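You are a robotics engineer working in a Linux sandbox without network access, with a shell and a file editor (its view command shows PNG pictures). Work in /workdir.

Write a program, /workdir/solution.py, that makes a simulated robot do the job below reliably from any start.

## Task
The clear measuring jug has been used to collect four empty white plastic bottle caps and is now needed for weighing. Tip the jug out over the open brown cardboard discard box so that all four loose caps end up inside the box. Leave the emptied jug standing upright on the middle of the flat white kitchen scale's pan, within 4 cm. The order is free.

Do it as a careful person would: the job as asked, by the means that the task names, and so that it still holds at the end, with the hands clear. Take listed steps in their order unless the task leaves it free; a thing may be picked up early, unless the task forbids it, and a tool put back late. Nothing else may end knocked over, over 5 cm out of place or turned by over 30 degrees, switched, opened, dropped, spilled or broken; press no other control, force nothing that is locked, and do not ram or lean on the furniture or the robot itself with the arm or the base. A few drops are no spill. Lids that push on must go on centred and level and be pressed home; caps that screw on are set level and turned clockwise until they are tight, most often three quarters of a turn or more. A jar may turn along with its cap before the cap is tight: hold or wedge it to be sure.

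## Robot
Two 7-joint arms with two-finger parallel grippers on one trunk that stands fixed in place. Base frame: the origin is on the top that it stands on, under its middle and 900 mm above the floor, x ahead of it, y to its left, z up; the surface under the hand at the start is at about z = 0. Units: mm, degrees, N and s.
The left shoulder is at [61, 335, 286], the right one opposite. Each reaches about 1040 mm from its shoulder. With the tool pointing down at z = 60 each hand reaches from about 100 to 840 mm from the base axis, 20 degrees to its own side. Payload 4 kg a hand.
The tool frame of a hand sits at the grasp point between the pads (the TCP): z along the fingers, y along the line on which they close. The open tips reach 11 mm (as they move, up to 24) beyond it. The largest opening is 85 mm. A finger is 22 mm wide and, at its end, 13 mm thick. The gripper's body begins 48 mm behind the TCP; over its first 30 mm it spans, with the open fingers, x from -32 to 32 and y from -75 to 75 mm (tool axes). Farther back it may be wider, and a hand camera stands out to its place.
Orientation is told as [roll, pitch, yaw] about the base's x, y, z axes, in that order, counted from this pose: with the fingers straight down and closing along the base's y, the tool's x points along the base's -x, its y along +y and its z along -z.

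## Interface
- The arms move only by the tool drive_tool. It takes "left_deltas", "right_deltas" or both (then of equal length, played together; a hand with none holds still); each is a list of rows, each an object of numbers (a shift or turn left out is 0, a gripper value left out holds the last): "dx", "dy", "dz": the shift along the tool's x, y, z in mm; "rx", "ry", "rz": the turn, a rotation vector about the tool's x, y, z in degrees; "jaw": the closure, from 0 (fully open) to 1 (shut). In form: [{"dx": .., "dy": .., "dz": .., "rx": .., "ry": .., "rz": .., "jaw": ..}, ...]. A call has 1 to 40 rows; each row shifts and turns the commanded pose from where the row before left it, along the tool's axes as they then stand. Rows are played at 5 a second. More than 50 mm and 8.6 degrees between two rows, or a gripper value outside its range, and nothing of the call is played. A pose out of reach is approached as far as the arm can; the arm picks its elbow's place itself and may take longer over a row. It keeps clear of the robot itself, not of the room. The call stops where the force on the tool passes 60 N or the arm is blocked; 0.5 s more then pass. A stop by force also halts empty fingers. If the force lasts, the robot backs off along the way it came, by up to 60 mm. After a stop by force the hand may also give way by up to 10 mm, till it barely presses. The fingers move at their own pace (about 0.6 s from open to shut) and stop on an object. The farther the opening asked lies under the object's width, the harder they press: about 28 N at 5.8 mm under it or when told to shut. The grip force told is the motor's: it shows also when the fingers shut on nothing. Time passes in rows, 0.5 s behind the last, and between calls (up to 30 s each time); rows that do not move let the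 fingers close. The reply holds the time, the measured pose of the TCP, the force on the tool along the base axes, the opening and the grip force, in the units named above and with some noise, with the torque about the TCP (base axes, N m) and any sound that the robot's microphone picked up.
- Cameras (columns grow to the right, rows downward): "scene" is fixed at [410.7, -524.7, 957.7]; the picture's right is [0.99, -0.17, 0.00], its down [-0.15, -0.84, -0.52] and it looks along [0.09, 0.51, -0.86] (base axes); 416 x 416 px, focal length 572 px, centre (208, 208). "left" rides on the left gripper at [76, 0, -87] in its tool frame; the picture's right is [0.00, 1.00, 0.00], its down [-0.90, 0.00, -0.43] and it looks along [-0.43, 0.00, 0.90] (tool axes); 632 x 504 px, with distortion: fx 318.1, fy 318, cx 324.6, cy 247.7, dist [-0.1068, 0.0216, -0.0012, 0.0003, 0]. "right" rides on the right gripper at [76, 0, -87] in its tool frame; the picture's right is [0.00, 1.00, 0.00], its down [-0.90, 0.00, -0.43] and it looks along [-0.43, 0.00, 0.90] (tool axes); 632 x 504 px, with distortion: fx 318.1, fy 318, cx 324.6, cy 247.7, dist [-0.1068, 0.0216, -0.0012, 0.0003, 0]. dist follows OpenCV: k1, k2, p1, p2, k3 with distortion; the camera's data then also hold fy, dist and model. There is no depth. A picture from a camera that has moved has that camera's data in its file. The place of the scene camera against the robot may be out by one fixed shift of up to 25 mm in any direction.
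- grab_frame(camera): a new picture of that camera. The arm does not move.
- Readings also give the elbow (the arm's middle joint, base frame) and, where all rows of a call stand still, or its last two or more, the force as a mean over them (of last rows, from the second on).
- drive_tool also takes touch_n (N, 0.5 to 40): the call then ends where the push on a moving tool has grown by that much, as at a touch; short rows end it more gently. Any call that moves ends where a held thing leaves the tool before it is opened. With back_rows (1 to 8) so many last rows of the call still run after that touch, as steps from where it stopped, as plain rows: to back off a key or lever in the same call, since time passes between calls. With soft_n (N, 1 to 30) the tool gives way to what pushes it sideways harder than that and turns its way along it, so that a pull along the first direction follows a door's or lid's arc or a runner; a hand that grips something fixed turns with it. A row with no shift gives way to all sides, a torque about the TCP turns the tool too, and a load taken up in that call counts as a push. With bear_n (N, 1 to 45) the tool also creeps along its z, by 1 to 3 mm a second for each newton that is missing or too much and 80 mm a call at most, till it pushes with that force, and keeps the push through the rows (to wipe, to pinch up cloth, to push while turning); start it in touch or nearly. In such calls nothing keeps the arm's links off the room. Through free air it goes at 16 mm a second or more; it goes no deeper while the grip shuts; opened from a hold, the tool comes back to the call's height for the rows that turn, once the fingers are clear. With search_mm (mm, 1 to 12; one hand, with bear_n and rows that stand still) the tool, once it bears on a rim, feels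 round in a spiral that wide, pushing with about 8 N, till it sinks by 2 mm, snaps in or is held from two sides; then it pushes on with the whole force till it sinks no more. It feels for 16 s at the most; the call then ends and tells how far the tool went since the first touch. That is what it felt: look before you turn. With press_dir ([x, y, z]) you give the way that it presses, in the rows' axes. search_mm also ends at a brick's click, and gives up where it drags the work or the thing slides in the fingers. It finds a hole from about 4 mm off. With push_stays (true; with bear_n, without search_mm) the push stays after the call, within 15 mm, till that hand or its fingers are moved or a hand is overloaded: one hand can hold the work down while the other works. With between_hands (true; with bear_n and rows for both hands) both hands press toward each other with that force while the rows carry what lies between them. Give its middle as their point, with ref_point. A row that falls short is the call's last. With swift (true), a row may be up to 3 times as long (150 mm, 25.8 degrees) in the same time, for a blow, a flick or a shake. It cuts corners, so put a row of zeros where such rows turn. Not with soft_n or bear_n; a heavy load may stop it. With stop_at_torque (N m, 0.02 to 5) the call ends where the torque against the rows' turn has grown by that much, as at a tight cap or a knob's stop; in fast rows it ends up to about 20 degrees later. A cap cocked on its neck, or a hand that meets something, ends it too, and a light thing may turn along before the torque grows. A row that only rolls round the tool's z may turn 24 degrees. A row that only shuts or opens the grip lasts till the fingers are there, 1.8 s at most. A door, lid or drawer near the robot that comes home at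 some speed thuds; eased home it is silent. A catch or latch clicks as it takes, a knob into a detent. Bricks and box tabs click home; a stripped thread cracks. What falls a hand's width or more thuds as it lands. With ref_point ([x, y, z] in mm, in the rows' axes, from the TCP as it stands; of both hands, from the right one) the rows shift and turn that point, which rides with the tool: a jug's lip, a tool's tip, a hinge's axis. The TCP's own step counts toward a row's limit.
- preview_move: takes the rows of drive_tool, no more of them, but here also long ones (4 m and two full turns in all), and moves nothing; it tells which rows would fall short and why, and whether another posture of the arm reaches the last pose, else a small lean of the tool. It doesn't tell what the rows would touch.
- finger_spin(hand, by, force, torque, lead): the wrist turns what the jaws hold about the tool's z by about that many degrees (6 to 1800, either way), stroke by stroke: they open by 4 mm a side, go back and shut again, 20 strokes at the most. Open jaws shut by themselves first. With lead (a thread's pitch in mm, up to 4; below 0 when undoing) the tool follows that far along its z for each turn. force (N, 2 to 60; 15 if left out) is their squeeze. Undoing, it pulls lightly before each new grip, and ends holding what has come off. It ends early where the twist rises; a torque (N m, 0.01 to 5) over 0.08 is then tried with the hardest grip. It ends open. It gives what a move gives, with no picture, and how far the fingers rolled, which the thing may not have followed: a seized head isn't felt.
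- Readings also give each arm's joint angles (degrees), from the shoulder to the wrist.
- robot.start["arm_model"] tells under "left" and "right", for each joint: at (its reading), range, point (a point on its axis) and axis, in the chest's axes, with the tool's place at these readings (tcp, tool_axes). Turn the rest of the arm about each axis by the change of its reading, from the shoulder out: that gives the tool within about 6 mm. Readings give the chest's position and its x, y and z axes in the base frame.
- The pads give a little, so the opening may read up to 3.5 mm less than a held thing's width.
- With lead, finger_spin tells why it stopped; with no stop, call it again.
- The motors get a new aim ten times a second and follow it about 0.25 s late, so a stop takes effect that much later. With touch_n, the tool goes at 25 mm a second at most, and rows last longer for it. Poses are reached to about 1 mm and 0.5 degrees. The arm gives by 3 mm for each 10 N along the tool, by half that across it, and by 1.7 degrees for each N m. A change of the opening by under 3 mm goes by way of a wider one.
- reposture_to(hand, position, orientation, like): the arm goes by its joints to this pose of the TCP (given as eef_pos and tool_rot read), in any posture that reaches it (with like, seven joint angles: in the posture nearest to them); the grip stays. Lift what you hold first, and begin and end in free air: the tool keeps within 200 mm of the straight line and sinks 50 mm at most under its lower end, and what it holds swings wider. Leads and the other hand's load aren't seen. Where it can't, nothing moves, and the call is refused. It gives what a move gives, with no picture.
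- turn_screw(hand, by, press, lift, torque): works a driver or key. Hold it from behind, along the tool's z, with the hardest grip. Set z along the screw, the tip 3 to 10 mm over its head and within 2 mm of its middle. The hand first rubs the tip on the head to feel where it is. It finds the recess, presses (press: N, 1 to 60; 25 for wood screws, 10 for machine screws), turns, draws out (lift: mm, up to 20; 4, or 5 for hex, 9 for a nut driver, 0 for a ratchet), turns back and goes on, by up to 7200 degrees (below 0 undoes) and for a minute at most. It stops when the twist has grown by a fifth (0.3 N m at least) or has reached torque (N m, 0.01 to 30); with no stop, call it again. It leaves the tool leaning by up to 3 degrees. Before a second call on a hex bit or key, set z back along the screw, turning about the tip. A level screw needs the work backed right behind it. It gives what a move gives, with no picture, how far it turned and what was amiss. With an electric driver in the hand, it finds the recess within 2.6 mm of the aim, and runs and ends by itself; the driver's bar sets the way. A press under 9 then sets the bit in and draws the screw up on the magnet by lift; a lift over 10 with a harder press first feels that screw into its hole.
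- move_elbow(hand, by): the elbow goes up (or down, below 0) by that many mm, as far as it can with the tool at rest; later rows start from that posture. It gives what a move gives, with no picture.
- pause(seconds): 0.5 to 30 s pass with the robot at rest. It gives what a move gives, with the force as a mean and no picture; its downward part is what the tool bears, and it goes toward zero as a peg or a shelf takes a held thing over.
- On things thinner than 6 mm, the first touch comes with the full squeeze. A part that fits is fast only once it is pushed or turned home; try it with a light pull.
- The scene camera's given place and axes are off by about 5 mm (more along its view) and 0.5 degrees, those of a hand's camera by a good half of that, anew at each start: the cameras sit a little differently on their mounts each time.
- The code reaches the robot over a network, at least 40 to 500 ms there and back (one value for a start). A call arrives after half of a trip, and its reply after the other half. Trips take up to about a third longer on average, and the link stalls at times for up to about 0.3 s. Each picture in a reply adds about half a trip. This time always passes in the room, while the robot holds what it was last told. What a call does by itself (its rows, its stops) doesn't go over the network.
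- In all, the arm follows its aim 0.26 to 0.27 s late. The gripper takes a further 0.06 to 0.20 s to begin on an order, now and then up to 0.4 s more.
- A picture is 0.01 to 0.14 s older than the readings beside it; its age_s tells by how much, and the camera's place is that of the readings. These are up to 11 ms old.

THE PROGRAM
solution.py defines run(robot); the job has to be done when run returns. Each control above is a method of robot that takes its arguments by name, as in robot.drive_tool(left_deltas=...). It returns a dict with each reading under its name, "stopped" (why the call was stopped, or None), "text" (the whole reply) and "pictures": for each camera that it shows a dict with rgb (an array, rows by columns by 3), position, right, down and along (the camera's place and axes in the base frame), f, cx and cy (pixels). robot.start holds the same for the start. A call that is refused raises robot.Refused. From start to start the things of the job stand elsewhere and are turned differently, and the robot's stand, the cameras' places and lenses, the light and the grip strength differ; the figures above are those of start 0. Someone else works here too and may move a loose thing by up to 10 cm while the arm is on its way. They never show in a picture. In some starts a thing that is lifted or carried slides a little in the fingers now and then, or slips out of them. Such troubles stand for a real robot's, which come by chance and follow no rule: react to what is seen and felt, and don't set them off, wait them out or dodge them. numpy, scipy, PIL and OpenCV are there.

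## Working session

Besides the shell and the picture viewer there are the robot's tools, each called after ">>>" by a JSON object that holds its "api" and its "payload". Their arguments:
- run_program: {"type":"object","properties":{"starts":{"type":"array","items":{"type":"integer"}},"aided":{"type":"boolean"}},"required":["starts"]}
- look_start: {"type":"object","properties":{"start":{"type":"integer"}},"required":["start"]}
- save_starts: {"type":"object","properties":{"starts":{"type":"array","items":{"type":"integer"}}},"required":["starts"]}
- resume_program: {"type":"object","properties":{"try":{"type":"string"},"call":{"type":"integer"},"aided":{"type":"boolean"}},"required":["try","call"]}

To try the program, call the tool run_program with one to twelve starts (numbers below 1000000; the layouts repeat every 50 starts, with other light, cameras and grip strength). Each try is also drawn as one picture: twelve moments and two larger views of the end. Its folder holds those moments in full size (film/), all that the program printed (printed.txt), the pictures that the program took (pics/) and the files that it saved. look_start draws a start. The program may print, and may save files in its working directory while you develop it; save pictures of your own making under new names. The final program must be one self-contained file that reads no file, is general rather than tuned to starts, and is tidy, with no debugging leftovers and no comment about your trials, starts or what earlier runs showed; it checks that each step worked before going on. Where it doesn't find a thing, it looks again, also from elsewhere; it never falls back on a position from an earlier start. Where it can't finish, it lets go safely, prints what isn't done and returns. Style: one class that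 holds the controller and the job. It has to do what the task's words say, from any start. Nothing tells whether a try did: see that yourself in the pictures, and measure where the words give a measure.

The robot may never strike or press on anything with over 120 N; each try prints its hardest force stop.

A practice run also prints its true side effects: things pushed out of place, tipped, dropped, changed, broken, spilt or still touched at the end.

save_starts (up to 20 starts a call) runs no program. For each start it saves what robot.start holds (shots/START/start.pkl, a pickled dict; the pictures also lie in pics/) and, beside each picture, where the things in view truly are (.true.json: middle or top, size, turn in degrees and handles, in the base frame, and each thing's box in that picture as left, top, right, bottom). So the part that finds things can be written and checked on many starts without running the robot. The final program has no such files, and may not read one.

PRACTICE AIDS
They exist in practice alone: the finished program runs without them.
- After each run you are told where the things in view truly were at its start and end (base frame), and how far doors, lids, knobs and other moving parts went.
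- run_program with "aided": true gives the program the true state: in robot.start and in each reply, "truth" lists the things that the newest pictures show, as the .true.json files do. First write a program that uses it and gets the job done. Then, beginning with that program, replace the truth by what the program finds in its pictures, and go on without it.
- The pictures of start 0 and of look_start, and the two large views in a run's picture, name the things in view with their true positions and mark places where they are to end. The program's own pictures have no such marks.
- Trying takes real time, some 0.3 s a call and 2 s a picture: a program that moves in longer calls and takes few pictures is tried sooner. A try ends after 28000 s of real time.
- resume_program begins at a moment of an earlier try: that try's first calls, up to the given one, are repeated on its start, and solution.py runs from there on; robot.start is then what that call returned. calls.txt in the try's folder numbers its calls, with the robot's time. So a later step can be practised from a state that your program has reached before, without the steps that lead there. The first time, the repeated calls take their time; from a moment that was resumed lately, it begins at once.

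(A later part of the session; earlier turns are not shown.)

>>> {"api": "run_program", "payload": {"starts": [70100,71203,72308,73411,74517,75620,76725,77829,78933,79037,80144,81249]}}

```text
start 70100: the program ran to its end; ended at 80 s after 43 calls; force stops 0; side effects: none; picture: runs/029_start70100/film.png
truly, at the start (base frame, mm): measuring jug middle [557.0, -64.0, 73.0], turned -171.0 degrees; delivery carton middle [369.0, 186.0, 75.0], turned -92.0 degrees; kitchen scale pan top [448.0, -255.0, 18.0], turned -90.0 degrees; bottle cap middle [587.0, -40.0, 12.0], turned -79.0 degrees; bottle cap middle [593.0, -78.0, 12.0], turned -83.0 degrees; bottle cap middle [548.0, -46.0, 12.0], turned -83.0 degrees; bottle cap middle [555.0, -85.0, 12.0], turned -80.0 degrees; bottle cap middle [445.0, 425.0, 196.0], turned -80.0 degrees; bottle cap middle [444.0, -403.0, 190.0], turned -93.0 degrees; bottle cap middle [524.0, 428.0, 196.0], turned -110.0 degrees; bottle cap middle [515.0, -397.0, 190.0], turned -90.0 degrees; bottle cap middle [440.0, 512.0, 196.0], turned -95.0 degrees; bottle cap middle [604.0, 432.0, 196.0], turned -60.0 degrees; mint water bottle middle [445.0, 425.0, 101.0], turned -80.0 degrees; clear ticket flap middle [233.0, 45.0, -3.0], turned to -0.0 degrees (shut 0.0, open 105.0); bottle cap middle [442.0, -502.0, 190.0], turned -92.0 degrees
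truly, at the end (base frame, mm): measuring jug middle [462.0, -259.0, 91.0], turned 0.0 degrees; delivery carton middle [369.0, 186.0, 75.0], turned -92.0 degrees; kitchen scale pan top [448.0, -255.0, 18.0], turned -90.0 degrees; bottle cap middle [439.0, 201.0, 26.0], turned -107.0 degrees; bottle cap middle [342.0, 169.0, 14.0], turned -64.0 degrees; bottle cap middle [431.0, 118.0, 14.0], turned 174.0 degrees; bottle cap middle [390.0, 110.0, 14.0], turned 99.0 degrees; bottle cap middle [444.0, -403.0, 190.0], turned -93.0 degrees; bottle cap middle [515.0, -397.0, 190.0], turned -90.0 degrees; bottle cap middle [588.0, -406.0, 190.0], turned -88.0 degrees; green tea bottle middle [444.0, -403.0, 97.0], turned -93.0 degrees; kitchen scale middle [430.0, -255.0, 9.0], turned -90.0 degrees; green tea bottle middle [515.0, -397.0, 97.0], turned -90.0 degrees; kitchen scale tare button middle [344.0, -310.0, 19.0], slid to -0.0 (shut 0.0, open 2.0); green tea bottle middle [588.0, -406.0, 97.0], turned -88.0 degrees; green tea bottle middle [442.0, -502.0, 97.0], turned -92.0 degrees
truly, parts that move: clear ticket flap turns from 0 (shut) to 105 (open) degrees: -0 at the start, -0 to -0 on the way, -0 at the end; green power key slides from 0 (shut) to 4 (open) mm: -0 at the start, -0 to -0 on the way, -0 at the end; kitchen scale tare button slides from 0 (shut) to 2 (open) mm: -0 at the start, -0 to -0 on the way, -0 at the end
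Done: the four caps are in the box and the empty jug stands on the scale.

start 71203: the program ran to its end; ended at 87 s after 43 calls; force stops 0; side effects: none; picture: runs/029_start71203/film.png
truly, at the start (base frame, mm): measuring jug middle [370.0, 7.0, 73.0], turned 3.0 degrees; delivery carton middle [432.0, 299.0, 75.0], turned -88.0 degrees; kitchen scale pan top [398.0, -155.0, 18.0], turned -90.0 degrees; bottle cap middle [337.0, -15.0, 12.0], turned 94.0 degrees; bottle cap middle [335.0, 25.0, 12.0], turned 91.0 degrees; bottle cap middle [376.0, -13.0, 12.0], turned 91.0 degrees; bottle cap middle [374.0, 26.0, 12.0], turned 94.0 degrees; bottle cap middle [394.0, -303.0, 190.0], turned -93.0 degrees; bottle cap middle [465.0, -297.0, 190.0], turned -90.0 degrees; bottle cap middle [538.0, -306.0, 190.0], turned -88.0 degrees; bottle cap middle [392.0, -402.0, 190.0], turned -92.0 degrees; green tea bottle middle [394.0, -303.0, 97.0], turned -93.0 degrees; bottle cap middle [465.0, -404.0, 190.0], turned -89.0 degrees; green tea bottle middle [465.0, -297.0, 97.0], turned -90.0 degrees; kitchen scale middle [380.0, -155.0, 9.0], turned -90.0 degrees; kitchen scale tare button middle [294.0, -210.0, 19.0], slid to -0.0 (shut 0.0, open 2.0)
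truly, at the end (base frame, mm): measuring jug middle [386.0, -148.0, 91.0], turned 172.0 degrees; delivery carton middle [432.0, 299.0, 75.0], turned -88.0 degrees; kitchen scale pan top [398.0, -155.0, 18.0], turned -90.0 degrees; bottle cap middle [497.0, 263.0, 14.0], turned -23.0 degrees; bottle cap middle [422.0, 249.0, 14.0], turned 69.0 degrees; bottle cap middle [381.0, 262.0, 14.0], turned 90.0 degrees; bottle cap middle [449.0, 201.0, 14.0], turned -162.0 degrees; bottle cap middle [394.0, -303.0, 190.0], turned -93.0 degrees; bottle cap middle [465.0, -297.0, 190.0], turned -90.0 degrees; bottle cap middle [538.0, -306.0, 190.0], turned -88.0 degrees; kitchen scale middle [380.0, -155.0, 9.0], turned -90.0 degrees; green tea bottle middle [394.0, -303.0, 97.0], turned -93.0 degrees; green tea bottle middle [465.0, -297.0, 97.0], turned -90.0 degrees; kitchen scale tare button middle [294.0, -210.0, 19.0], slid to -0.0 (shut 0.0, open 2.0); green tea bottle middle [538.0, -306.0, 97.0], turned -88.0 degrees; green tea bottle middle [392.0, -402.0, 97.0], turned -92.0 degrees
truly, parts that move: kitchen scale tare button slides from 0 (shut) to 2 (open) mm: -0 at the start, -0 to -0 on the way, -0 at the end; green power key slides from 0 (shut) to 4 (open) mm: -0 at the start, -0 to -0 on the way, -0 at the end; clear ticket flap turns from 0 (shut) to 105 (open) degrees: -0 at the start, -0 to -0 on the way, -0 at the end
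Done: the four caps are in the box and the empty jug stands on the scale.

start 72308: the program ran to its end; ended at 93 s after 43 calls; force stops 0; side effects: none; picture: runs/029_start72308/film.png
truly, at the start (base frame, mm): measuring jug middle [497.0, -29.0, 73.0], turned 173.0 degrees; delivery carton middle [417.0, 287.0, 75.0], turned -176.0 degrees; kitchen scale pan top [448.0, -205.0, 18.0], turned -90.0 degrees; bottle cap middle [534.0, -14.0, 12.0], turned -96.0 degrees; bottle cap middle [529.0, -53.0, 12.0], turned -99.0 degrees; bottle cap middle [495.0, -9.0, 12.0], turned -99.0 degrees; bottle cap middle [490.0, -48.0, 12.0], turned -96.0 degrees; bottle cap middle [444.0, -353.0, 190.0], turned -93.0 degrees; bottle cap middle [515.0, -347.0, 190.0], turned -90.0 degrees; bottle cap middle [588.0, -356.0, 190.0], turned -88.0 degrees; bottle cap middle [442.0, -452.0, 190.0], turned -92.0 degrees; bottle cap middle [445.0, 475.0, 196.0], turned -80.0 degrees; green tea bottle middle [444.0, -353.0, 97.0], turned -93.0 degrees; bottle cap middle [515.0, -454.0, 190.0], turned -89.0 degrees; kitchen scale tare button middle [344.0, -260.0, 19.0], slid to -0.0 (shut 0.0, open 2.0); kitchen scale middle [430.0, -205.0, 9.0], turned -90.0 degrees
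truly, at the end (base frame, mm): measuring jug middle [460.0, -203.0, 91.0], turned -2.0 degrees; delivery carton middle [417.0, 287.0, 75.0], turned -176.0 degrees; kitchen scale pan top [448.0, -205.0, 18.0], turned -90.0 degrees; bottle cap middle [514.0, 356.0, 25.0], turned 31.0 degrees; bottle cap middle [329.0, 222.0, 14.0], turned -172.0 degrees; bottle cap middle [417.0, 268.0, 14.0], turned -68.0 degrees; bottle cap middle [451.0, 238.0, 14.0], turned 137.0 degrees; bottle cap middle [444.0, -353.0, 190.0], turned -93.0 degrees; bottle cap middle [515.0, -347.0, 190.0], turned -90.0 degrees; bottle cap middle [588.0, -356.0, 190.0], turned -88.0 degrees; kitchen scale middle [430.0, -205.0, 9.0], turned -90.0 degrees; green tea bottle middle [444.0, -353.0, 97.0], turned -93.0 degrees; green tea bottle middle [515.0, -347.0, 97.0], turned -90.0 degrees; kitchen scale tare button middle [344.0, -260.0, 19.0], slid to -0.0 (shut 0.0, open 2.0); green tea bottle middle [588.0, -356.0, 97.0], turned -88.0 degrees; green power key middle [345.0, 646.0, 320.0], slid to -0.0 (shut 0.0, open 4.0)
truly, parts that move: kitchen scale tare button slides from 0 (shut) to 2 (open) mm: -0 at the start, -0 to -0 on the way, -0 at the end; green power key slides from 0 (shut) to 4 (open) mm: -0 at the start, -0 to -0 on the way, -0 at the end; clear ticket flap turns from 0 (shut) to 105 (open) degrees: -0 at the start, -0 to -0 on the way, -0 at the end
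Done: the four caps are in the box and the empty jug stands on the scale.

start 73411: the program ran to its end; ended at 80 s after 43 calls; force stops 0; side effects: none; picture: runs/029_start73411/film.png
truly, at the start (base frame, mm): measuring jug middle [324.0, -8.0, 73.0], turned 154.0 degrees; delivery carton middle [357.0, 262.0, 75.0], turned 95.0 degrees; kitchen scale pan top [398.0, -205.0, 18.0], turned -90.0 degrees; bottle cap middle [363.0, -5.0, 12.0], turned -114.0 degrees; bottle cap middle [346.0, -40.0, 12.0], turned -117.0 degrees; bottle cap middle [328.0, 12.0, 12.0], turned -117.0 degrees; bottle cap middle [311.0, -23.0, 12.0], turned -115.0 degrees; bottle cap middle [394.0, -353.0, 190.0], turned -93.0 degrees; bottle cap middle [465.0, -347.0, 190.0], turned -90.0 degrees; bottle cap middle [395.0, 475.0, 196.0], turned -80.0 degrees; bottle cap middle [538.0, -356.0, 190.0], turned -88.0 degrees; bottle cap middle [474.0, 478.0, 196.0], turned -110.0 degrees; bottle cap middle [392.0, -452.0, 190.0], turned -92.0 degrees; green tea bottle middle [394.0, -353.0, 97.0], turned -93.0 degrees; kitchen scale middle [380.0, -205.0, 9.0], turned -90.0 degrees; bottle cap middle [554.0, 482.0, 196.0], turned -60.0 degrees
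truly, at the end (base frame, mm): measuring jug middle [419.0, -205.0, 91.0], turned -14.0 degrees; delivery carton middle [357.0, 262.0, 75.0], turned 95.0 degrees; kitchen scale pan top [398.0, -205.0, 18.0], turned -90.0 degrees; bottle cap middle [299.0, 186.0, 25.0], turned -172.0 degrees; bottle cap middle [303.0, 150.0, 25.0], turned 157.0 degrees; bottle cap middle [361.0, 164.0, 25.0], turned 118.0 degrees; bottle cap middle [318.0, 220.0, 14.0], turned 175.0 degrees; bottle cap middle [394.0, -353.0, 190.0], turned -93.0 degrees; bottle cap middle [465.0, -347.0, 190.0], turned -90.0 degrees; bottle cap middle [538.0, -356.0, 190.0], turned -88.0 degrees; kitchen scale middle [380.0, -205.0, 9.0], turned -90.0 degrees; green tea bottle middle [394.0, -353.0, 97.0], turned -93.0 degrees; green tea bottle middle [465.0, -347.0, 97.0], turned -90.0 degrees; kitchen scale tare button middle [294.0, -260.0, 19.0], slid to -0.0 (shut 0.0, open 2.0); bottle cap middle [392.0, -452.0, 190.0], turned -92.0 degrees; green tea bottle middle [538.0, -356.0, 97.0], turned -88.0 degrees
truly, parts that move: green power key slides from 0 (shut) to 4 (open) mm: -0 at the start, -0 to -0 on the way, -0 at the end; kitchen scale tare button slides from 0 (shut) to 2 (open) mm: -0 at the start, -0 to -0 on the way, -0 at the end; clear ticket flap turns from 0 (shut) to 105 (open) degrees: -0 at the start, -0 to -0 on the way, -0 at the end
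Done: the four caps are in the box and the empty jug stands on the scale.

start 74517: the program ran to its end; ended at 81 s after 43 calls; force stops 0; side effects: none; picture: runs/029_start74517/film.png
truly, at the start (base frame, mm): measuring jug middle [360.0, -81.0, 73.0], turned 6.0 degrees; delivery carton middle [451.0, 203.0, 75.0], turned 0.0 degrees; kitchen scale pan top [448.0, -255.0, 18.0], turned -90.0 degrees; bottle cap middle [328.0, -104.0, 12.0], turned 97.0 degrees; bottle cap middle [324.0, -65.0, 12.0], turned 94.0 degrees; bottle cap middle [367.0, -100.0, 12.0], turned 94.0 degrees; bottle cap middle [362.0, -61.0, 12.0], turned 97.0 degrees; bottle cap middle [444.0, -403.0, 190.0], turned -93.0 degrees; bottle cap middle [515.0, -397.0, 190.0], turned -90.0 degrees; bottle cap middle [445.0, 425.0, 196.0], turned -80.0 degrees; bottle cap middle [524.0, 428.0, 196.0], turned -110.0 degrees; bottle cap middle [588.0, -406.0, 190.0], turned -88.0 degrees; bottle cap middle [442.0, -502.0, 190.0], turned -92.0 degrees; green tea bottle middle [444.0, -403.0, 97.0], turned -93.0 degrees
truly, at the end (base frame, mm): measuring jug middle [433.0, -251.0, 91.0], turned 177.0 degrees; delivery carton middle [451.0, 203.0, 75.0], turned 0.0 degrees; kitchen scale pan top [448.0, -255.0, 18.0], turned -90.0 degrees; bottle cap middle [521.0, 138.0, 25.0], turned 163.0 degrees; bottle cap middle [349.0, 145.0, 26.0], turned 50.0 degrees; bottle cap middle [408.0, 147.0, 14.0], turned 159.0 degrees; bottle cap middle [454.0, 149.0, 14.0], turned -114.0 degrees; bottle cap middle [444.0, -403.0, 190.0], turned -93.0 degrees; bottle cap middle [515.0, -397.0, 190.0], turned -90.0 degrees; bottle cap middle [588.0, -406.0, 190.0],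 turned -88.0 degrees; kitchen scale middle [430.0, -255.0, 9.0], turned -90.0 degrees; green tea bottle middle [444.0, -403.0, 97.0], turned -93.0 degrees; green tea bottle middle [515.0, -397.0, 97.0], turned -90.0 degrees; bottle cap middle [442.0, -502.0, 190.0], turned -92.0 degrees; kitchen scale tare button middle [344.0, -310.0, 19.0], slid to -0.0 (shut 0.0, open 2.0); green tea bottle middle [588.0, -406.0, 97.0], turned -88.0 degrees
truly, parts that move: green power key slides from 0 (shut) to 4 (open) mm: -0 at the start, -0 to -0 on the way, -0 at the end; kitchen scale tare button slides from 0 (shut) to 2 (open) mm: -0 at the start, -0 to -0 on the way, -0 at the end; clear ticket flap turns from 0 (shut) to 105 (open) degrees: -0 at the start, -0 to -0 on the way, -0 at the end
Done: the four caps are in the box and the empty jug stands on the scale.

start 75620: the program ran to its end; ended at 83 s after 43 calls; force stops 0; side effects: none; picture: runs/029_start75620/film.png
truly, at the start (base frame, mm): measuring jug middle [485.0, -15.0, 73.0], turned 180.0 degrees; delivery carton middle [474.0, 200.0, 75.0], turned 165.0 degrees; kitchen scale pan top [498.0, -205.0, 18.0], turned -90.0 degrees; bottle cap middle [519.0, 5.0, 12.0], turned -89.0 degrees; bottle cap middle [519.0, -35.0, 12.0], turned -92.0 degrees; bottle cap middle [480.0, 4.0, 12.0], turned -92.0 degrees; bottle cap middle [480.0, -35.0, 12.0], turned -89.0 degrees; bottle cap middle [494.0, -353.0, 190.0], turned -93.0 degrees; bottle cap middle [565.0, -347.0, 190.0], turned -90.0 degrees; clear ticket flap middle [283.0, 95.0, -3.0], turned to -0.0 degrees (shut 0.0, open 105.0); kitchen scale tare button middle [394.0, -260.0, 19.0], slid to -0.0 (shut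 0.0, open 2.0); kitchen scale middle [480.0, -205.0, 9.0], turned -90.0 degrees; bottle cap middle [495.0, 475.0, 196.0], turned -80.0 degrees; green tea bottle middle [494.0, -353.0, 97.0], turned -93.0 degrees; bottle cap middle [492.0, -452.0, 190.0], turned -92.0 degrees; bottle cap middle [638.0, -356.0, 190.0], turned -88.0 degrees
truly, at the end (base frame, mm): measuring jug middle [512.0, -204.0, 91.0], turned -8.0 degrees; delivery carton middle [474.0, 200.0, 75.0], turned 165.0 degrees; kitchen scale pan top [498.0, -205.0, 18.0], turned -90.0 degrees; bottle cap middle [469.0, 163.0, 14.0], turned 67.0 degrees; bottle cap middle [529.0, 139.0, 14.0], turned -161.0 degrees; bottle cap middle [466.0, 229.0, 14.0], turned 160.0 degrees; bottle cap middle [370.0, 184.0, 14.0], turned 179.0 degrees; bottle cap middle [494.0, -353.0, 190.0], turned -93.0 degrees; bottle cap middle [565.0, -347.0, 190.0], turned -90.0 degrees; bottle cap middle [638.0, -356.0, 190.0], turned -88.0 degrees; kitchen scale middle [480.0, -205.0, 9.0], turned -90.0 degrees; green tea bottle middle [494.0, -353.0, 97.0], turned -93.0 degrees; green tea bottle middle [565.0, -347.0, 97.0], turned -90.0 degrees; kitchen scale tare button middle [394.0, -260.0, 19.0], slid to -0.0 (shut 0.0, open 2.0); green tea bottle middle [638.0, -356.0, 97.0], turned -88.0 degrees; green power key middle [395.0, 646.0, 320.0], slid to -0.0 (shut 0.0, open 4.0)
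truly, parts that move: clear ticket flap turns from 0 (shut) to 105 (open) degrees: -0 at the start, -0 to -0 on the way, -0 at the end; kitchen scale tare button slides from 0 (shut) to 2 (open) mm: -0 at the start, -0 to -0 on the way, -0 at the end; green power key slides from 0 (shut) to 4 (open) mm: -0 at the start, -0 to -0 on the way, -0 at the end
Done: the four caps are in the box and the empty jug stands on the scale.

start 76725: the program ran to its end; ended at 92 s after 43 calls; force stops 0; side effects: none; picture: runs/029_start76725/film.png
truly, at the start (base frame, mm): measuring jug middle [435.0, 35.0, 73.0], turned 180.0 degrees; delivery carton middle [443.0, 288.0, 75.0], turned 155.0 degrees; kitchen scale pan top [448.0, -155.0, 18.0], turned -90.0 degrees; bottle cap middle [469.0, 55.0, 12.0], turned -89.0 degrees; bottle cap middle [469.0, 15.0, 12.0], turned -92.0 degrees; bottle cap middle [430.0, 54.0, 12.0], turned -92.0 degrees; bottle cap middle [430.0, 15.0, 12.0], turned -89.0 degrees; bottle cap middle [444.0, -303.0, 190.0], turned -93.0 degrees; bottle cap middle [515.0, -297.0, 190.0], turned -90.0 degrees; bottle cap middle [588.0, -306.0, 190.0], turned -88.0 degrees; bottle cap middle [442.0, -402.0, 190.0], turned -92.0 degrees; green tea bottle middle [444.0, -303.0, 97.0], turned -93.0 degrees; kitchen scale tare button middle [344.0, -210.0, 19.0], slid to -0.0 (shut 0.0, open 2.0); kitchen scale middle [430.0, -155.0, 9.0], turned -90.0 degrees; bottle cap middle [445.0, 525.0, 196.0], turned -80.0 degrees; bottle cap middle [515.0, -404.0, 190.0], turned -89.0 degrees
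truly, at the end (base frame, mm): measuring jug middle [466.0, -154.0, 91.0], turned -1.0 degrees; delivery carton middle [443.0, 288.0, 75.0], turned 155.0 degrees; kitchen scale pan top [448.0, -155.0, 18.0], turned -90.0 degrees; bottle cap middle [495.0, 304.0, 14.0], turned -14.0 degrees; bottle cap middle [469.0, 245.0, 14.0], turned 36.0 degrees; bottle cap middle [336.0, 319.0, 25.0], turned 65.0 degrees; bottle cap middle [508.0, 182.0, 25.0], turned -27.0 degrees; bottle cap middle [444.0, -303.0, 190.0], turned -93.0 degrees; bottle cap middle [515.0, -297.0, 190.0], turned -90.0 degrees; bottle cap middle [588.0, -306.0, 190.0], turned -88.0 degrees; kitchen scale middle [430.0, -155.0, 9.0], turned -90.0 degrees; green tea bottle middle [444.0, -303.0, 97.0], turned -93.0 degrees; green tea bottle middle [515.0, -297.0, 97.0], turned -90.0 degrees; kitchen scale tare button middle [344.0, -210.0, 19.0], slid to -0.0 (shut 0.0, open 2.0); green tea bottle middle [588.0, -306.0, 97.0], turned -88.0 degrees; green tea bottle middle [442.0, -402.0, 97.0], turned -92.0 degrees
truly, parts that move: kitchen scale tare button slides from 0 (shut) to 2 (open) mm: -0 at the start, -0 to -0 on the way, -0 at the end; clear ticket flap turns from 0 (shut) to 105 (open) degrees: -0 at the start, -0 to -0 on the way, -0 at the end
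Done: the four caps are in the box and the empty jug stands on the scale.

start 77829: the program ran to its end; ended at 79 s after 43 calls; force stops 0; side effects: none; picture: runs/029_start77829/film.png
truly, at the start (base frame, mm): measuring jug middle [510.0, 62.0, 73.0], turned 167.0 degrees; delivery carton middle [412.0, 298.0, 75.0], turned -90.0 degrees; kitchen scale pan top [398.0, -155.0, 18.0], turned -90.0 degrees; bottle cap middle [547.0, 74.0, 12.0], turned -102.0 degrees; bottle cap middle [538.0, 35.0, 12.0], turned -105.0 degrees; bottle cap middle [509.0, 82.0, 12.0], turned -105.0 degrees; bottle cap middle [500.0, 44.0, 12.0], turned -102.0 degrees; bottle cap middle [394.0, -303.0, 190.0], turned -93.0 degrees; bottle cap middle [465.0, -297.0, 190.0], turned -90.0 degrees; bottle cap middle [538.0, -306.0, 190.0], turned -88.0 degrees; bottle cap middle [392.0, -402.0, 190.0], turned -92.0 degrees; bottle cap middle [395.0, 525.0, 196.0], turned -80.0 degrees; green tea bottle middle [394.0, -303.0, 97.0], turned -93.0 degrees; kitchen scale middle [380.0, -155.0, 9.0], turned -90.0 degrees; green tea bottle middle [465.0, -297.0, 97.0], turned -90.0 degrees; bottle cap middle [465.0, -404.0, 190.0], turned -89.0 degrees
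truly, at the end (base frame, mm): measuring jug middle [412.0, -157.0, 91.0], turned 1.0 degrees; delivery carton middle [412.0, 298.0, 75.0], turned -90.0 degrees; kitchen scale pan top [398.0, -155.0, 18.0], turned -90.0 degrees; bottle cap middle [365.0, 208.0, 14.0], turned 179.0 degrees; bottle cap middle [441.0, 328.0, 14.0], turned 99.0 degrees; bottle cap middle [445.0, 198.0, 26.0], turned -141.0 degrees; bottle cap middle [482.0, 200.0, 25.0], turned 101.0 degrees; bottle cap middle [394.0, -303.0, 190.0], turned -93.0 degrees; bottle cap middle [465.0, -297.0, 190.0], turned -90.0 degrees; bottle cap middle [538.0, -306.0, 190.0], turned -88.0 degrees; kitchen scale middle [380.0, -155.0, 9.0], turned -90.0 degrees; green tea bottle middle [394.0, -303.0, 97.0], turned -93.0 degrees; green tea bottle middle [465.0, -297.0, 97.0], turned -90.0 degrees; kitchen scale tare button middle [294.0, -210.0, 19.0], slid to -0.0 (shut 0.0, open 2.0); green tea bottle middle [538.0, -306.0, 97.0], turned -88.0 degrees; green tea bottle middle [392.0, -402.0, 97.0], turned -92.0 degrees
truly, parts that move: kitchen scale tare button slides from 0 (shut) to 2 (open) mm: -0 at the start, -0 to -0 on the way, -0 at the end; clear ticket flap turns from 0 (shut) to 105 (open) degrees: -0 at the start, -0 to -0 on the way, -0 at the end
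Done: the four caps are in the box and the empty jug stands on the scale.

start 78933: the program ran to its end; ended at 99 s after 43 calls; force stops 0; side effects: none; picture: runs/029_start78933/film.png
truly, at the start (base frame, mm): measuring jug middle [418.0, -54.0, 73.0], turned 171.0 degrees; delivery carton middle [506.0, 167.0, 75.0], turned 173.0 degrees; kitchen scale pan top [498.0, -255.0, 18.0], turned -90.0 degrees; bottle cap middle [454.0, -40.0, 12.0], turned -98.0 degrees; bottle cap middle [448.0, -78.0, 12.0], turned -101.0 degrees; bottle cap middle [416.0, -34.0, 12.0], turned -101.0 degrees; bottle cap middle [410.0, -72.0, 12.0], turned -98.0 degrees; bottle cap middle [494.0, -403.0, 190.0], turned -93.0 degrees; bottle cap middle [495.0, 425.0, 196.0], turned -80.0 degrees; clear ticket flap middle [283.0, 45.0, -3.0], turned to -0.0 degrees (shut 0.0, open 105.0); bottle cap middle [574.0, 428.0, 196.0], turned -110.0 degrees; price ticket middle [320.0, 27.0, -25.0], turned -90.0 degrees; bottle cap middle [492.0, -502.0, 190.0], turned -92.0 degrees
truly, at the end (base frame, mm): measuring jug middle [507.0, -256.0, 91.0], turned 5.0 degrees; delivery carton middle [506.0, 167.0, 75.0], turned 173.0 degrees; kitchen scale pan top [498.0, -255.0, 18.0], turned -90.0 degrees; bottle cap middle [527.0, 152.0, 14.0], turned -131.0 degrees; bottle cap middle [476.0, 140.0, 14.0], turned -150.0 degrees; bottle cap middle [527.0, 106.0, 14.0], turned -105.0 degrees; bottle cap middle [575.0, 104.0, 14.0], turned 21.0 degrees; bottle cap middle [494.0, -403.0, 190.0], turned -93.0 degrees; bottle cap middle [565.0, -397.0, 190.0], turned -90.0 degrees; bottle cap middle [638.0, -406.0, 190.0], turned -88.0 degrees; kitchen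 scale middle [480.0, -255.0, 9.0], turned -90.0 degrees; green tea bottle middle [494.0, -403.0, 97.0], turned -93.0 degrees; green tea bottle middle [565.0, -397.0, 97.0], turned -90.0 degrees; kitchen scale tare button middle [394.0, -310.0, 19.0], slid to -0.0 (shut 0.0, open 2.0); green tea bottle middle [638.0, -406.0, 97.0], turned -88.0 degrees; green power key middle [395.0, 596.0, 320.0], slid to -0.0 (shut 0.0, open 4.0)
truly, parts that move: clear ticket flap turns from 0 (shut) to 105 (open) degrees: -0 at the start, -0 to -0 on the way, -0 at the end; green power key slides from 0 (shut) to 4 (open) mm: -0 at the start, -0 to -0 on the way, -0 at the end; kitchen scale tare button slides from 0 (shut) to 2 (open) mm: -0 at the start, -0 to -0 on the way, -0 at the end
Done: the four caps are in the box and the empty jug stands on the scale.

start 79037: the program ran to its end; ended at 250 s after 109 calls; force stops 0; side effects: jug tipped; picture: runs/029_start79037/film.png
truly, at the start (base frame, mm): measuring jug middle [516.0, -46.0, 73.0], turned -156.0 degrees; delivery carton middle [475.0, 211.0, 75.0], turned -95.0 degrees; kitchen scale pan top [448.0, -255.0, 18.0], turned -90.0 degrees; bottle cap middle [539.0, -14.0, 12.0], turned -65.0 degrees; bottle cap middle [555.0, -50.0, 12.0], turned -68.0 degrees; bottle cap middle [503.0, -30.0, 12.0], turned -68.0 degrees; bottle cap middle [519.0, -66.0, 12.0], turned -65.0 degrees; bottle cap middle [444.0, -403.0, 190.0], turned -93.0 degrees; bottle cap middle [445.0, 425.0, 196.0], turned -80.0 degrees; bottle cap middle [515.0, -397.0, 190.0], turned -90.0 degrees; bottle cap middle [524.0, 428.0, 196.0], turned -110.0 degrees; kitchen scale middle [430.0, -255.0, 9.0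], turned -90.0 degrees; bottle cap middle [588.0, -406.0, 190.0], turned -88.0 degrees; kitchen scale tare button middle [344.0, -310.0, 19.0], slid to -0.0 (shut 0.0, open 2.0); bottle cap middle [440.0, 512.0, 196.0], turned -95.0 degrees; green tea bottle middle [444.0, -403.0, 97.0], turned -93.0 degrees
truly, at the end (base frame, mm): measuring jug middle [441.0, 3.0, 51.0], turned -7.0 degrees; delivery carton middle [483.0, 241.0, 75.0], turned -94.0 degrees; kitchen scale pan top [448.0, -255.0, 18.0], turned -90.0 degrees; bottle cap middle [424.0, 168.0, 14.0], turned 83.0 degrees; bottle cap middle [486.0, 178.0, 14.0], turned 148.0 degrees; bottle cap middle [493.0, 158.0, 24.0], turned 89.0 degrees; bottle cap middle [533.0, 143.0, 14.0], turned -56.0 degrees; green power key middle [345.0, 596.0, 320.0], slid to -0.0 (shut 0.0, open 4.0); bottle cap middle [445.0, 425.0, 196.0], turned -80.0 degrees; bottle cap middle [440.0, 512.0, 196.0], turned -95.0 degrees; bottle cap middle [524.0, 428.0, 196.0], turned -110.0 degrees; clear ticket flap middle [233.0, 45.0, -3.0], turned to -0.0 degrees (shut 0.0, open 105.0); price ticket middle [270.0, 27.0, -25.0], turned -90.0 degrees; bottle cap middle [520.0, 515.0, 196.0], turned -75.0 degrees; bottle cap middle [444.0, -403.0, 190.0], turned -93.0 degrees
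truly, parts that move: kitchen scale tare button slides from 0 (shut) to 2 (open) mm: -0 at the start, -0 to -0 on the way, -0 at the end; green power key slides from 0 (shut) to 4 (open) mm: -0 at the start, -0 to -0 on the way, -0 at the end; clear ticket flap turns from 0 (shut) to 105 (open) degrees: -0 at the start, -0 to -0 on the way, -0 at the end
Setback: the jug's wall is not between the fingers
Setback: no standing jug is in sight
Setback: no standing jug is in sight
Setback: no standing jug is in sight
Setback: no standing jug is in sight
Setback: no standing jug is in sight
Setback: no standing jug is in sight
Setback: no standing jug is in sight
Not done: the caps are not all tipped into the box.
Not done: the emptied jug does not stand on the middle of the scale.

start 80144: the program ran to its end; ended at 76 s after 43 calls; force stops 0; side effects: none; picture: runs/029_start80144/film.png
truly, at the start (base frame, mm): measuring jug middle [558.0, 29.0, 73.0], turned -89.0 degrees; delivery carton middle [504.0, 238.0, 75.0], turned 1.0 degrees; kitchen scale pan top [448.0, -205.0, 18.0], turned -90.0 degrees; bottle cap middle [538.0, 63.0, 12.0], turned 2.0 degrees; bottle cap middle [577.0, 64.0, 12.0], turned -1.0 degrees; bottle cap middle [539.0, 24.0, 12.0], turned -1.0 degrees; bottle cap middle [578.0, 25.0, 12.0], turned 2.0 degrees; bottle cap middle [444.0, -353.0, 190.0], turned -93.0 degrees; bottle cap middle [515.0, -347.0, 190.0], turned -90.0 degrees; bottle cap middle [445.0, 475.0, 196.0], turned -80.0 degrees; bottle cap middle [588.0, -356.0, 190.0], turned -88.0 degrees; bottle cap middle [442.0, -452.0, 190.0], turned -92.0 degrees; green tea bottle middle [444.0, -353.0, 97.0], turned -93.0 degrees; bottle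 cap middle [524.0, 478.0, 196.0], turned -110.0 degrees; kitchen scale middle [430.0, -205.0, 9.0], turned -90.0 degrees; kitchen scale tare button middle [344.0, -260.0, 19.0], slid to -0.0 (shut 0.0, open 2.0)
truly, at the end (base frame, mm): measuring jug middle [430.0, -198.0, 91.0], turned 171.0 degrees; delivery carton middle [504.0, 238.0, 75.0], turned 1.0 degrees; kitchen scale pan top [448.0, -205.0, 18.0], turned -90.0 degrees; bottle cap middle [472.0, 182.0, 14.0], turned 151.0 degrees; bottle cap middle [526.0, 210.0, 14.0], turned 25.0 degrees; bottle cap middle [541.0, 254.0, 14.0], turned 76.0 degrees; bottle cap middle [497.0, 179.0, 24.0], turned -163.0 degrees; bottle cap middle [444.0, -353.0, 190.0], turned -93.0 degrees; bottle cap middle [515.0, -347.0, 190.0], turned -90.0 degrees; bottle cap middle [588.0, -356.0, 190.0], turned -88.0 degrees; kitchen scale middle [430.0, -205.0, 9.0], turned -90.0 degrees; green tea bottle middle [444.0, -353.0, 97.0], turned -93.0 degrees; green tea bottle middle [515.0, -347.0, 97.0], turned -90.0 degrees; kitchen scale tare button middle [344.0, -260.0, 19.0], slid to -0.0 (shut 0.0, open 2.0); green tea bottle middle [588.0, -356.0, 97.0], turned -88.0 degrees; price ticket middle [270.0, -188.0, -25.0], turned -90.0 degrees
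truly, parts that move: kitchen scale tare button slides from 0 (shut) to 2 (open) mm: -0 at the start, -0 to -0 on the way, -0 at the end; green power key slides from 0 (shut) to 4 (open) mm: -0 at the start, -0 to -0 on the way, -0 at the end; clear ticket flap turns from 0 (shut) to 105 (open) degrees: -0 at the start, -0 to -0 on the way, -0 at the end
Done: the four caps are in the box and the empty jug stands on the scale.

start 81249: the program ran to its end; ended at 82 s after 43 calls; force stops 0; side effects: none; picture: runs/029_start81249/film.png
truly, at the start (base frame, mm): measuring jug middle [377.0, -5.0, 73.0], turned 19.0 degrees; delivery carton middle [402.0, 295.0, 75.0], turned 180.0 degrees; kitchen scale pan top [448.0, -205.0, 18.0], turned -90.0 degrees; bottle cap middle [351.0, -35.0, 12.0], turned 110.0 degrees; bottle cap middle [338.0, 2.0, 12.0], turned 107.0 degrees; bottle cap middle [388.0, -22.0, 12.0], turned 107.0 degrees; bottle cap middle [375.0, 15.0, 12.0], turned 110.0 degrees; bottle cap middle [444.0, -353.0, 190.0], turned -93.0 degrees; bottle cap middle [515.0, -347.0, 190.0], turned -90.0 degrees; bottle cap middle [445.0, 475.0, 196.0], turned -80.0 degrees; bottle cap middle [442.0, -452.0, 190.0], turned -92.0 degrees; green tea bottle middle [444.0, -353.0, 97.0], turned -93.0 degrees; kitchen scale tare button middle [344.0, -260.0, 19.0], slid to -0.0 (shut 0.0, open 2.0); kitchen scale middle [430.0, -205.0, 9.0], turned -90.0 degrees; green tea bottle middle [515.0, -347.0, 97.0], turned -90.0 degrees; bottle cap middle [515.0, -454.0, 190.0], turned -89.0 degrees
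truly, at the end (base frame, mm): measuring jug middle [432.0, -202.0, 91.0], turned -180.0 degrees; delivery carton middle [402.0, 295.0, 75.0], turned 180.0 degrees; kitchen scale pan top [448.0, -205.0, 18.0], turned -90.0 degrees; bottle cap middle [387.0, 231.0, 14.0], turned -128.0 degrees; bottle cap middle [436.0, 229.0, 25.0], turned -40.0 degrees; bottle cap middle [414.0, 362.0, 25.0], turned -4.0 degrees; bottle cap middle [371.0, 331.0, 14.0], turned 117.0 degrees; bottle cap middle [444.0, -353.0, 190.0], turned -93.0 degrees; bottle cap middle [515.0, -347.0, 190.0], turned -90.0 degrees; bottle cap middle [588.0, -356.0, 190.0], turned -88.0 degrees; kitchen scale middle [430.0, -205.0, 9.0], turned -90.0 degrees; green tea bottle middle [444.0, -353.0, 97.0], turned -93.0 degrees; green tea bottle middle [515.0, -347.0, 97.0], turned -90.0 degrees; kitchen scale tare button middle [344.0, -260.0, 19.0], slid to -0.0 (shut 0.0, open 2.0); green tea bottle middle [588.0, -356.0, 97.0], turned -88.0 degrees; green power key middle [345.0, 646.0, 320.0], slid to -0.0 (shut 0.0, open 4.0)
truly, parts that move: kitchen scale tare button slides from 0 (shut) to 2 (open) mm: -0 at the start, -0 to -0 on the way, -0 at the end; green power key slides from 0 (shut) to 4 (open) mm: -0 at the start, -0 to -0 on the way, -0 at the end; clear ticket flap turns from 0 (shut) to 105 (open) degrees: -0 at the start, -0 to -0 on the way, -0 at the end
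Done: the four caps are in the box and the empty jug stands on the scale.
```

```bash
cd /workdir; md5sum solution.py dev/sol.py; ls runs/029_start79037 runs/029_start79037/*/ ; cat runs/029_start79037/calls.txt; cat runs/029_start79037/printed.txt
```

```text
50cb405e0935e1b0e43a8325113b2292  solution.py
50cb405e0935e1b0e43a8325113b2292  dev/sol.py
runs/029_start79037:
calls.txt
film
film.png
pics
printed.txt
solution.py

runs/029_start79037/film/:
00_0s.png
01_25s.png
02_37s.png
03_57s.png
04_72s.png
05_99s.png
06_113s.png
07_141s.png
08_160s.png
09_193s.png
10_216s.png
11_250s.png

runs/029_start79037/pics/:
000_left.json
000_left.png
000_right.json
000_right.png
000_scene.json
000_scene.png
003_left.json
003_left.png
005_right.json
005_right.png
008_right.json
008_right.png
010_right.json
010_right.png
014_right.json
014_right.png
017_right.json
017_right.png
026_left.json
026_left.png
027_left.json
027_left.png
030_left.json
030_left.png
044_left.json
044_left.png
047_right.json
047_right.png
049_right.json
049_right.png
052_right.json
052_right.png
055_right.json
055_right.png
058_left.json
058_left.png
061_right.json
061_right.png
063_right.json
063_right.png
066_right.json
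066_right.png
068_right.json
068_right.png
072_left.json
072_left.png
074_right.json
074_right.png
077_right.json
077_right.png
079_right.json
079_right.png
082_right.json
082_right.png
085_left.json
085_left.png
087_right.json
087_right.png
090_right.json
090_right.png
093_right.json
093_right.png
095_right.json
095_right.png
099_left.json
099_left.png
101_right.json
101_right.png
103_right.json
103_right.png
106_right.json
106_right.png
108_right.json
108_right.png
112_left.json
112_left.png
114_right.json
114_right.png
116_right.json
116_right.png
119_right.json
119_right.png
121_right.json
121_right.png
124_left.json
124_left.png
127_right.json
127_right.png
129_right.json
129_right.png
131_right.json
131_right.png
134_right.json
134_right.png
1 7.5 s reposture_to
2 7.8 s grab_frame
3 10.4 s reposture_to
4 10.8 s grab_frame
5 16.7 s drive_tool
6 17.2 s grab_frame
7 21.5 s drive_tool
8 21.9 s grab_frame
9 24.5 s drive_tool
10 26.3 s drive_tool
11 26.6 s grab_frame
12 31.0 s drive_tool
13 31.4 s grab_frame
14 33.5 s drive_tool
15 35.1 s drive_tool
16 37.0 s drive_tool
17 44.6 s drive_tool
18 46.3 s reposture_to
19 49.4 s drive_tool
20 49.8 s grab_frame
21 50.5 s grab_frame
22 54.2 s drive_tool
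23 54.6 s grab_frame
24 56.6 s drive_tool
25 61.5 s drive_tool
26 64.4 s drive_tool
27 68.2 s drive_tool
28 71.5 s drive_tool
29 73.9 s drive_tool
30 75.8 s pause
31 77.3 s drive_tool
32 78.5 s drive_tool
33 78.8 s grab_frame
34 88.5 s reposture_to
35 88.9 s grab_frame
36 93.1 s reposture_to
37 93.5 s grab_frame
38 98.8 s reposture_to
39 99.2 s grab_frame
40 105.0 s reposture_to
41 105.5 s grab_frame
42 109.0 s drive_tool
43 110.2 s drive_tool
44 110.5 s grab_frame
45 112.8 s reposture_to
46 113.2 s grab_frame
47 117.3 s reposture_to
48 117.7 s grab_frame
49 123.0 s reposture_to
50 123.4 s grab_frame
51 128.4 s reposture_to
52 128.8 s grab_frame
53 132.3 s drive_tool
54 133.4 s drive_tool
55 133.8 s grab_frame
56 136.1 s reposture_to
57 136.5 s grab_frame
58 140.4 s reposture_to
59 140.8 s grab_frame
60 145.9 s reposture_to
61 146.3 s grab_frame
62 151.3 s reposture_to
63 151.7 s grab_frame
64 155.1 s drive_tool
65 156.2 s drive_tool
66 156.6 s grab_frame
67 159.1 s reposture_to
68 159.5 s grab_frame
69 163.5 s reposture_to
70 163.9 s grab_frame
71 169.0 s reposture_to
72 169.4 s grab_frame
73 174.4 s reposture_to
74 174.9 s grab_frame
75 178.7 s drive_tool
76 179.8 s drive_tool
77 180.2 s grab_frame
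78 182.5 s reposture_to
79 182.9 s grab_frame
80 187.0 s reposture_to
81 187.4 s grab_frame
82 192.5 s reposture_to
83 192.9 s grab_frame
84 197.9 s reposture_to
85 198.3 s grab_frame
86 201.7 s drive_tool
87 202.9 s drive_tool
88 203.3 s grab_frame
89 205.6 s reposture_to
90 206.0 s grab_frame
91 210.3 s reposture_to
92 210.7 s grab_frame
93 215.7 s reposture_to
94 216.1 s grab_frame
95 221.3 s reposture_to
96 221.7 s grab_frame
97 225.2 s drive_tool
98 226.3 s drive_tool
99 226.7 s grab_frame
100 229.0 s reposture_to
101 229.4 s grab_frame
102 233.6 s reposture_to
103 234.0 s grab_frame
104 239.2 s reposture_to
105 239.6 s grab_frame
106 244.8 s reposture_to
107 245.2 s grab_frame
108 248.8 s drive_tool
109 249.9 s drive_tool
Setback: the jug's wall is not between the fingers
Setback: no standing jug is in sight
Setback: no standing jug is in sight
Setback: no standing jug is in sight
Setback: no standing jug is in sight
Setback: no standing jug is in sight
Setback: no standing jug is in sight
Setback: no standing jug is in sight
Not done: the caps are not all tipped into the box.
Not done: the emptied jug does not stand on the middle of the scale.
```

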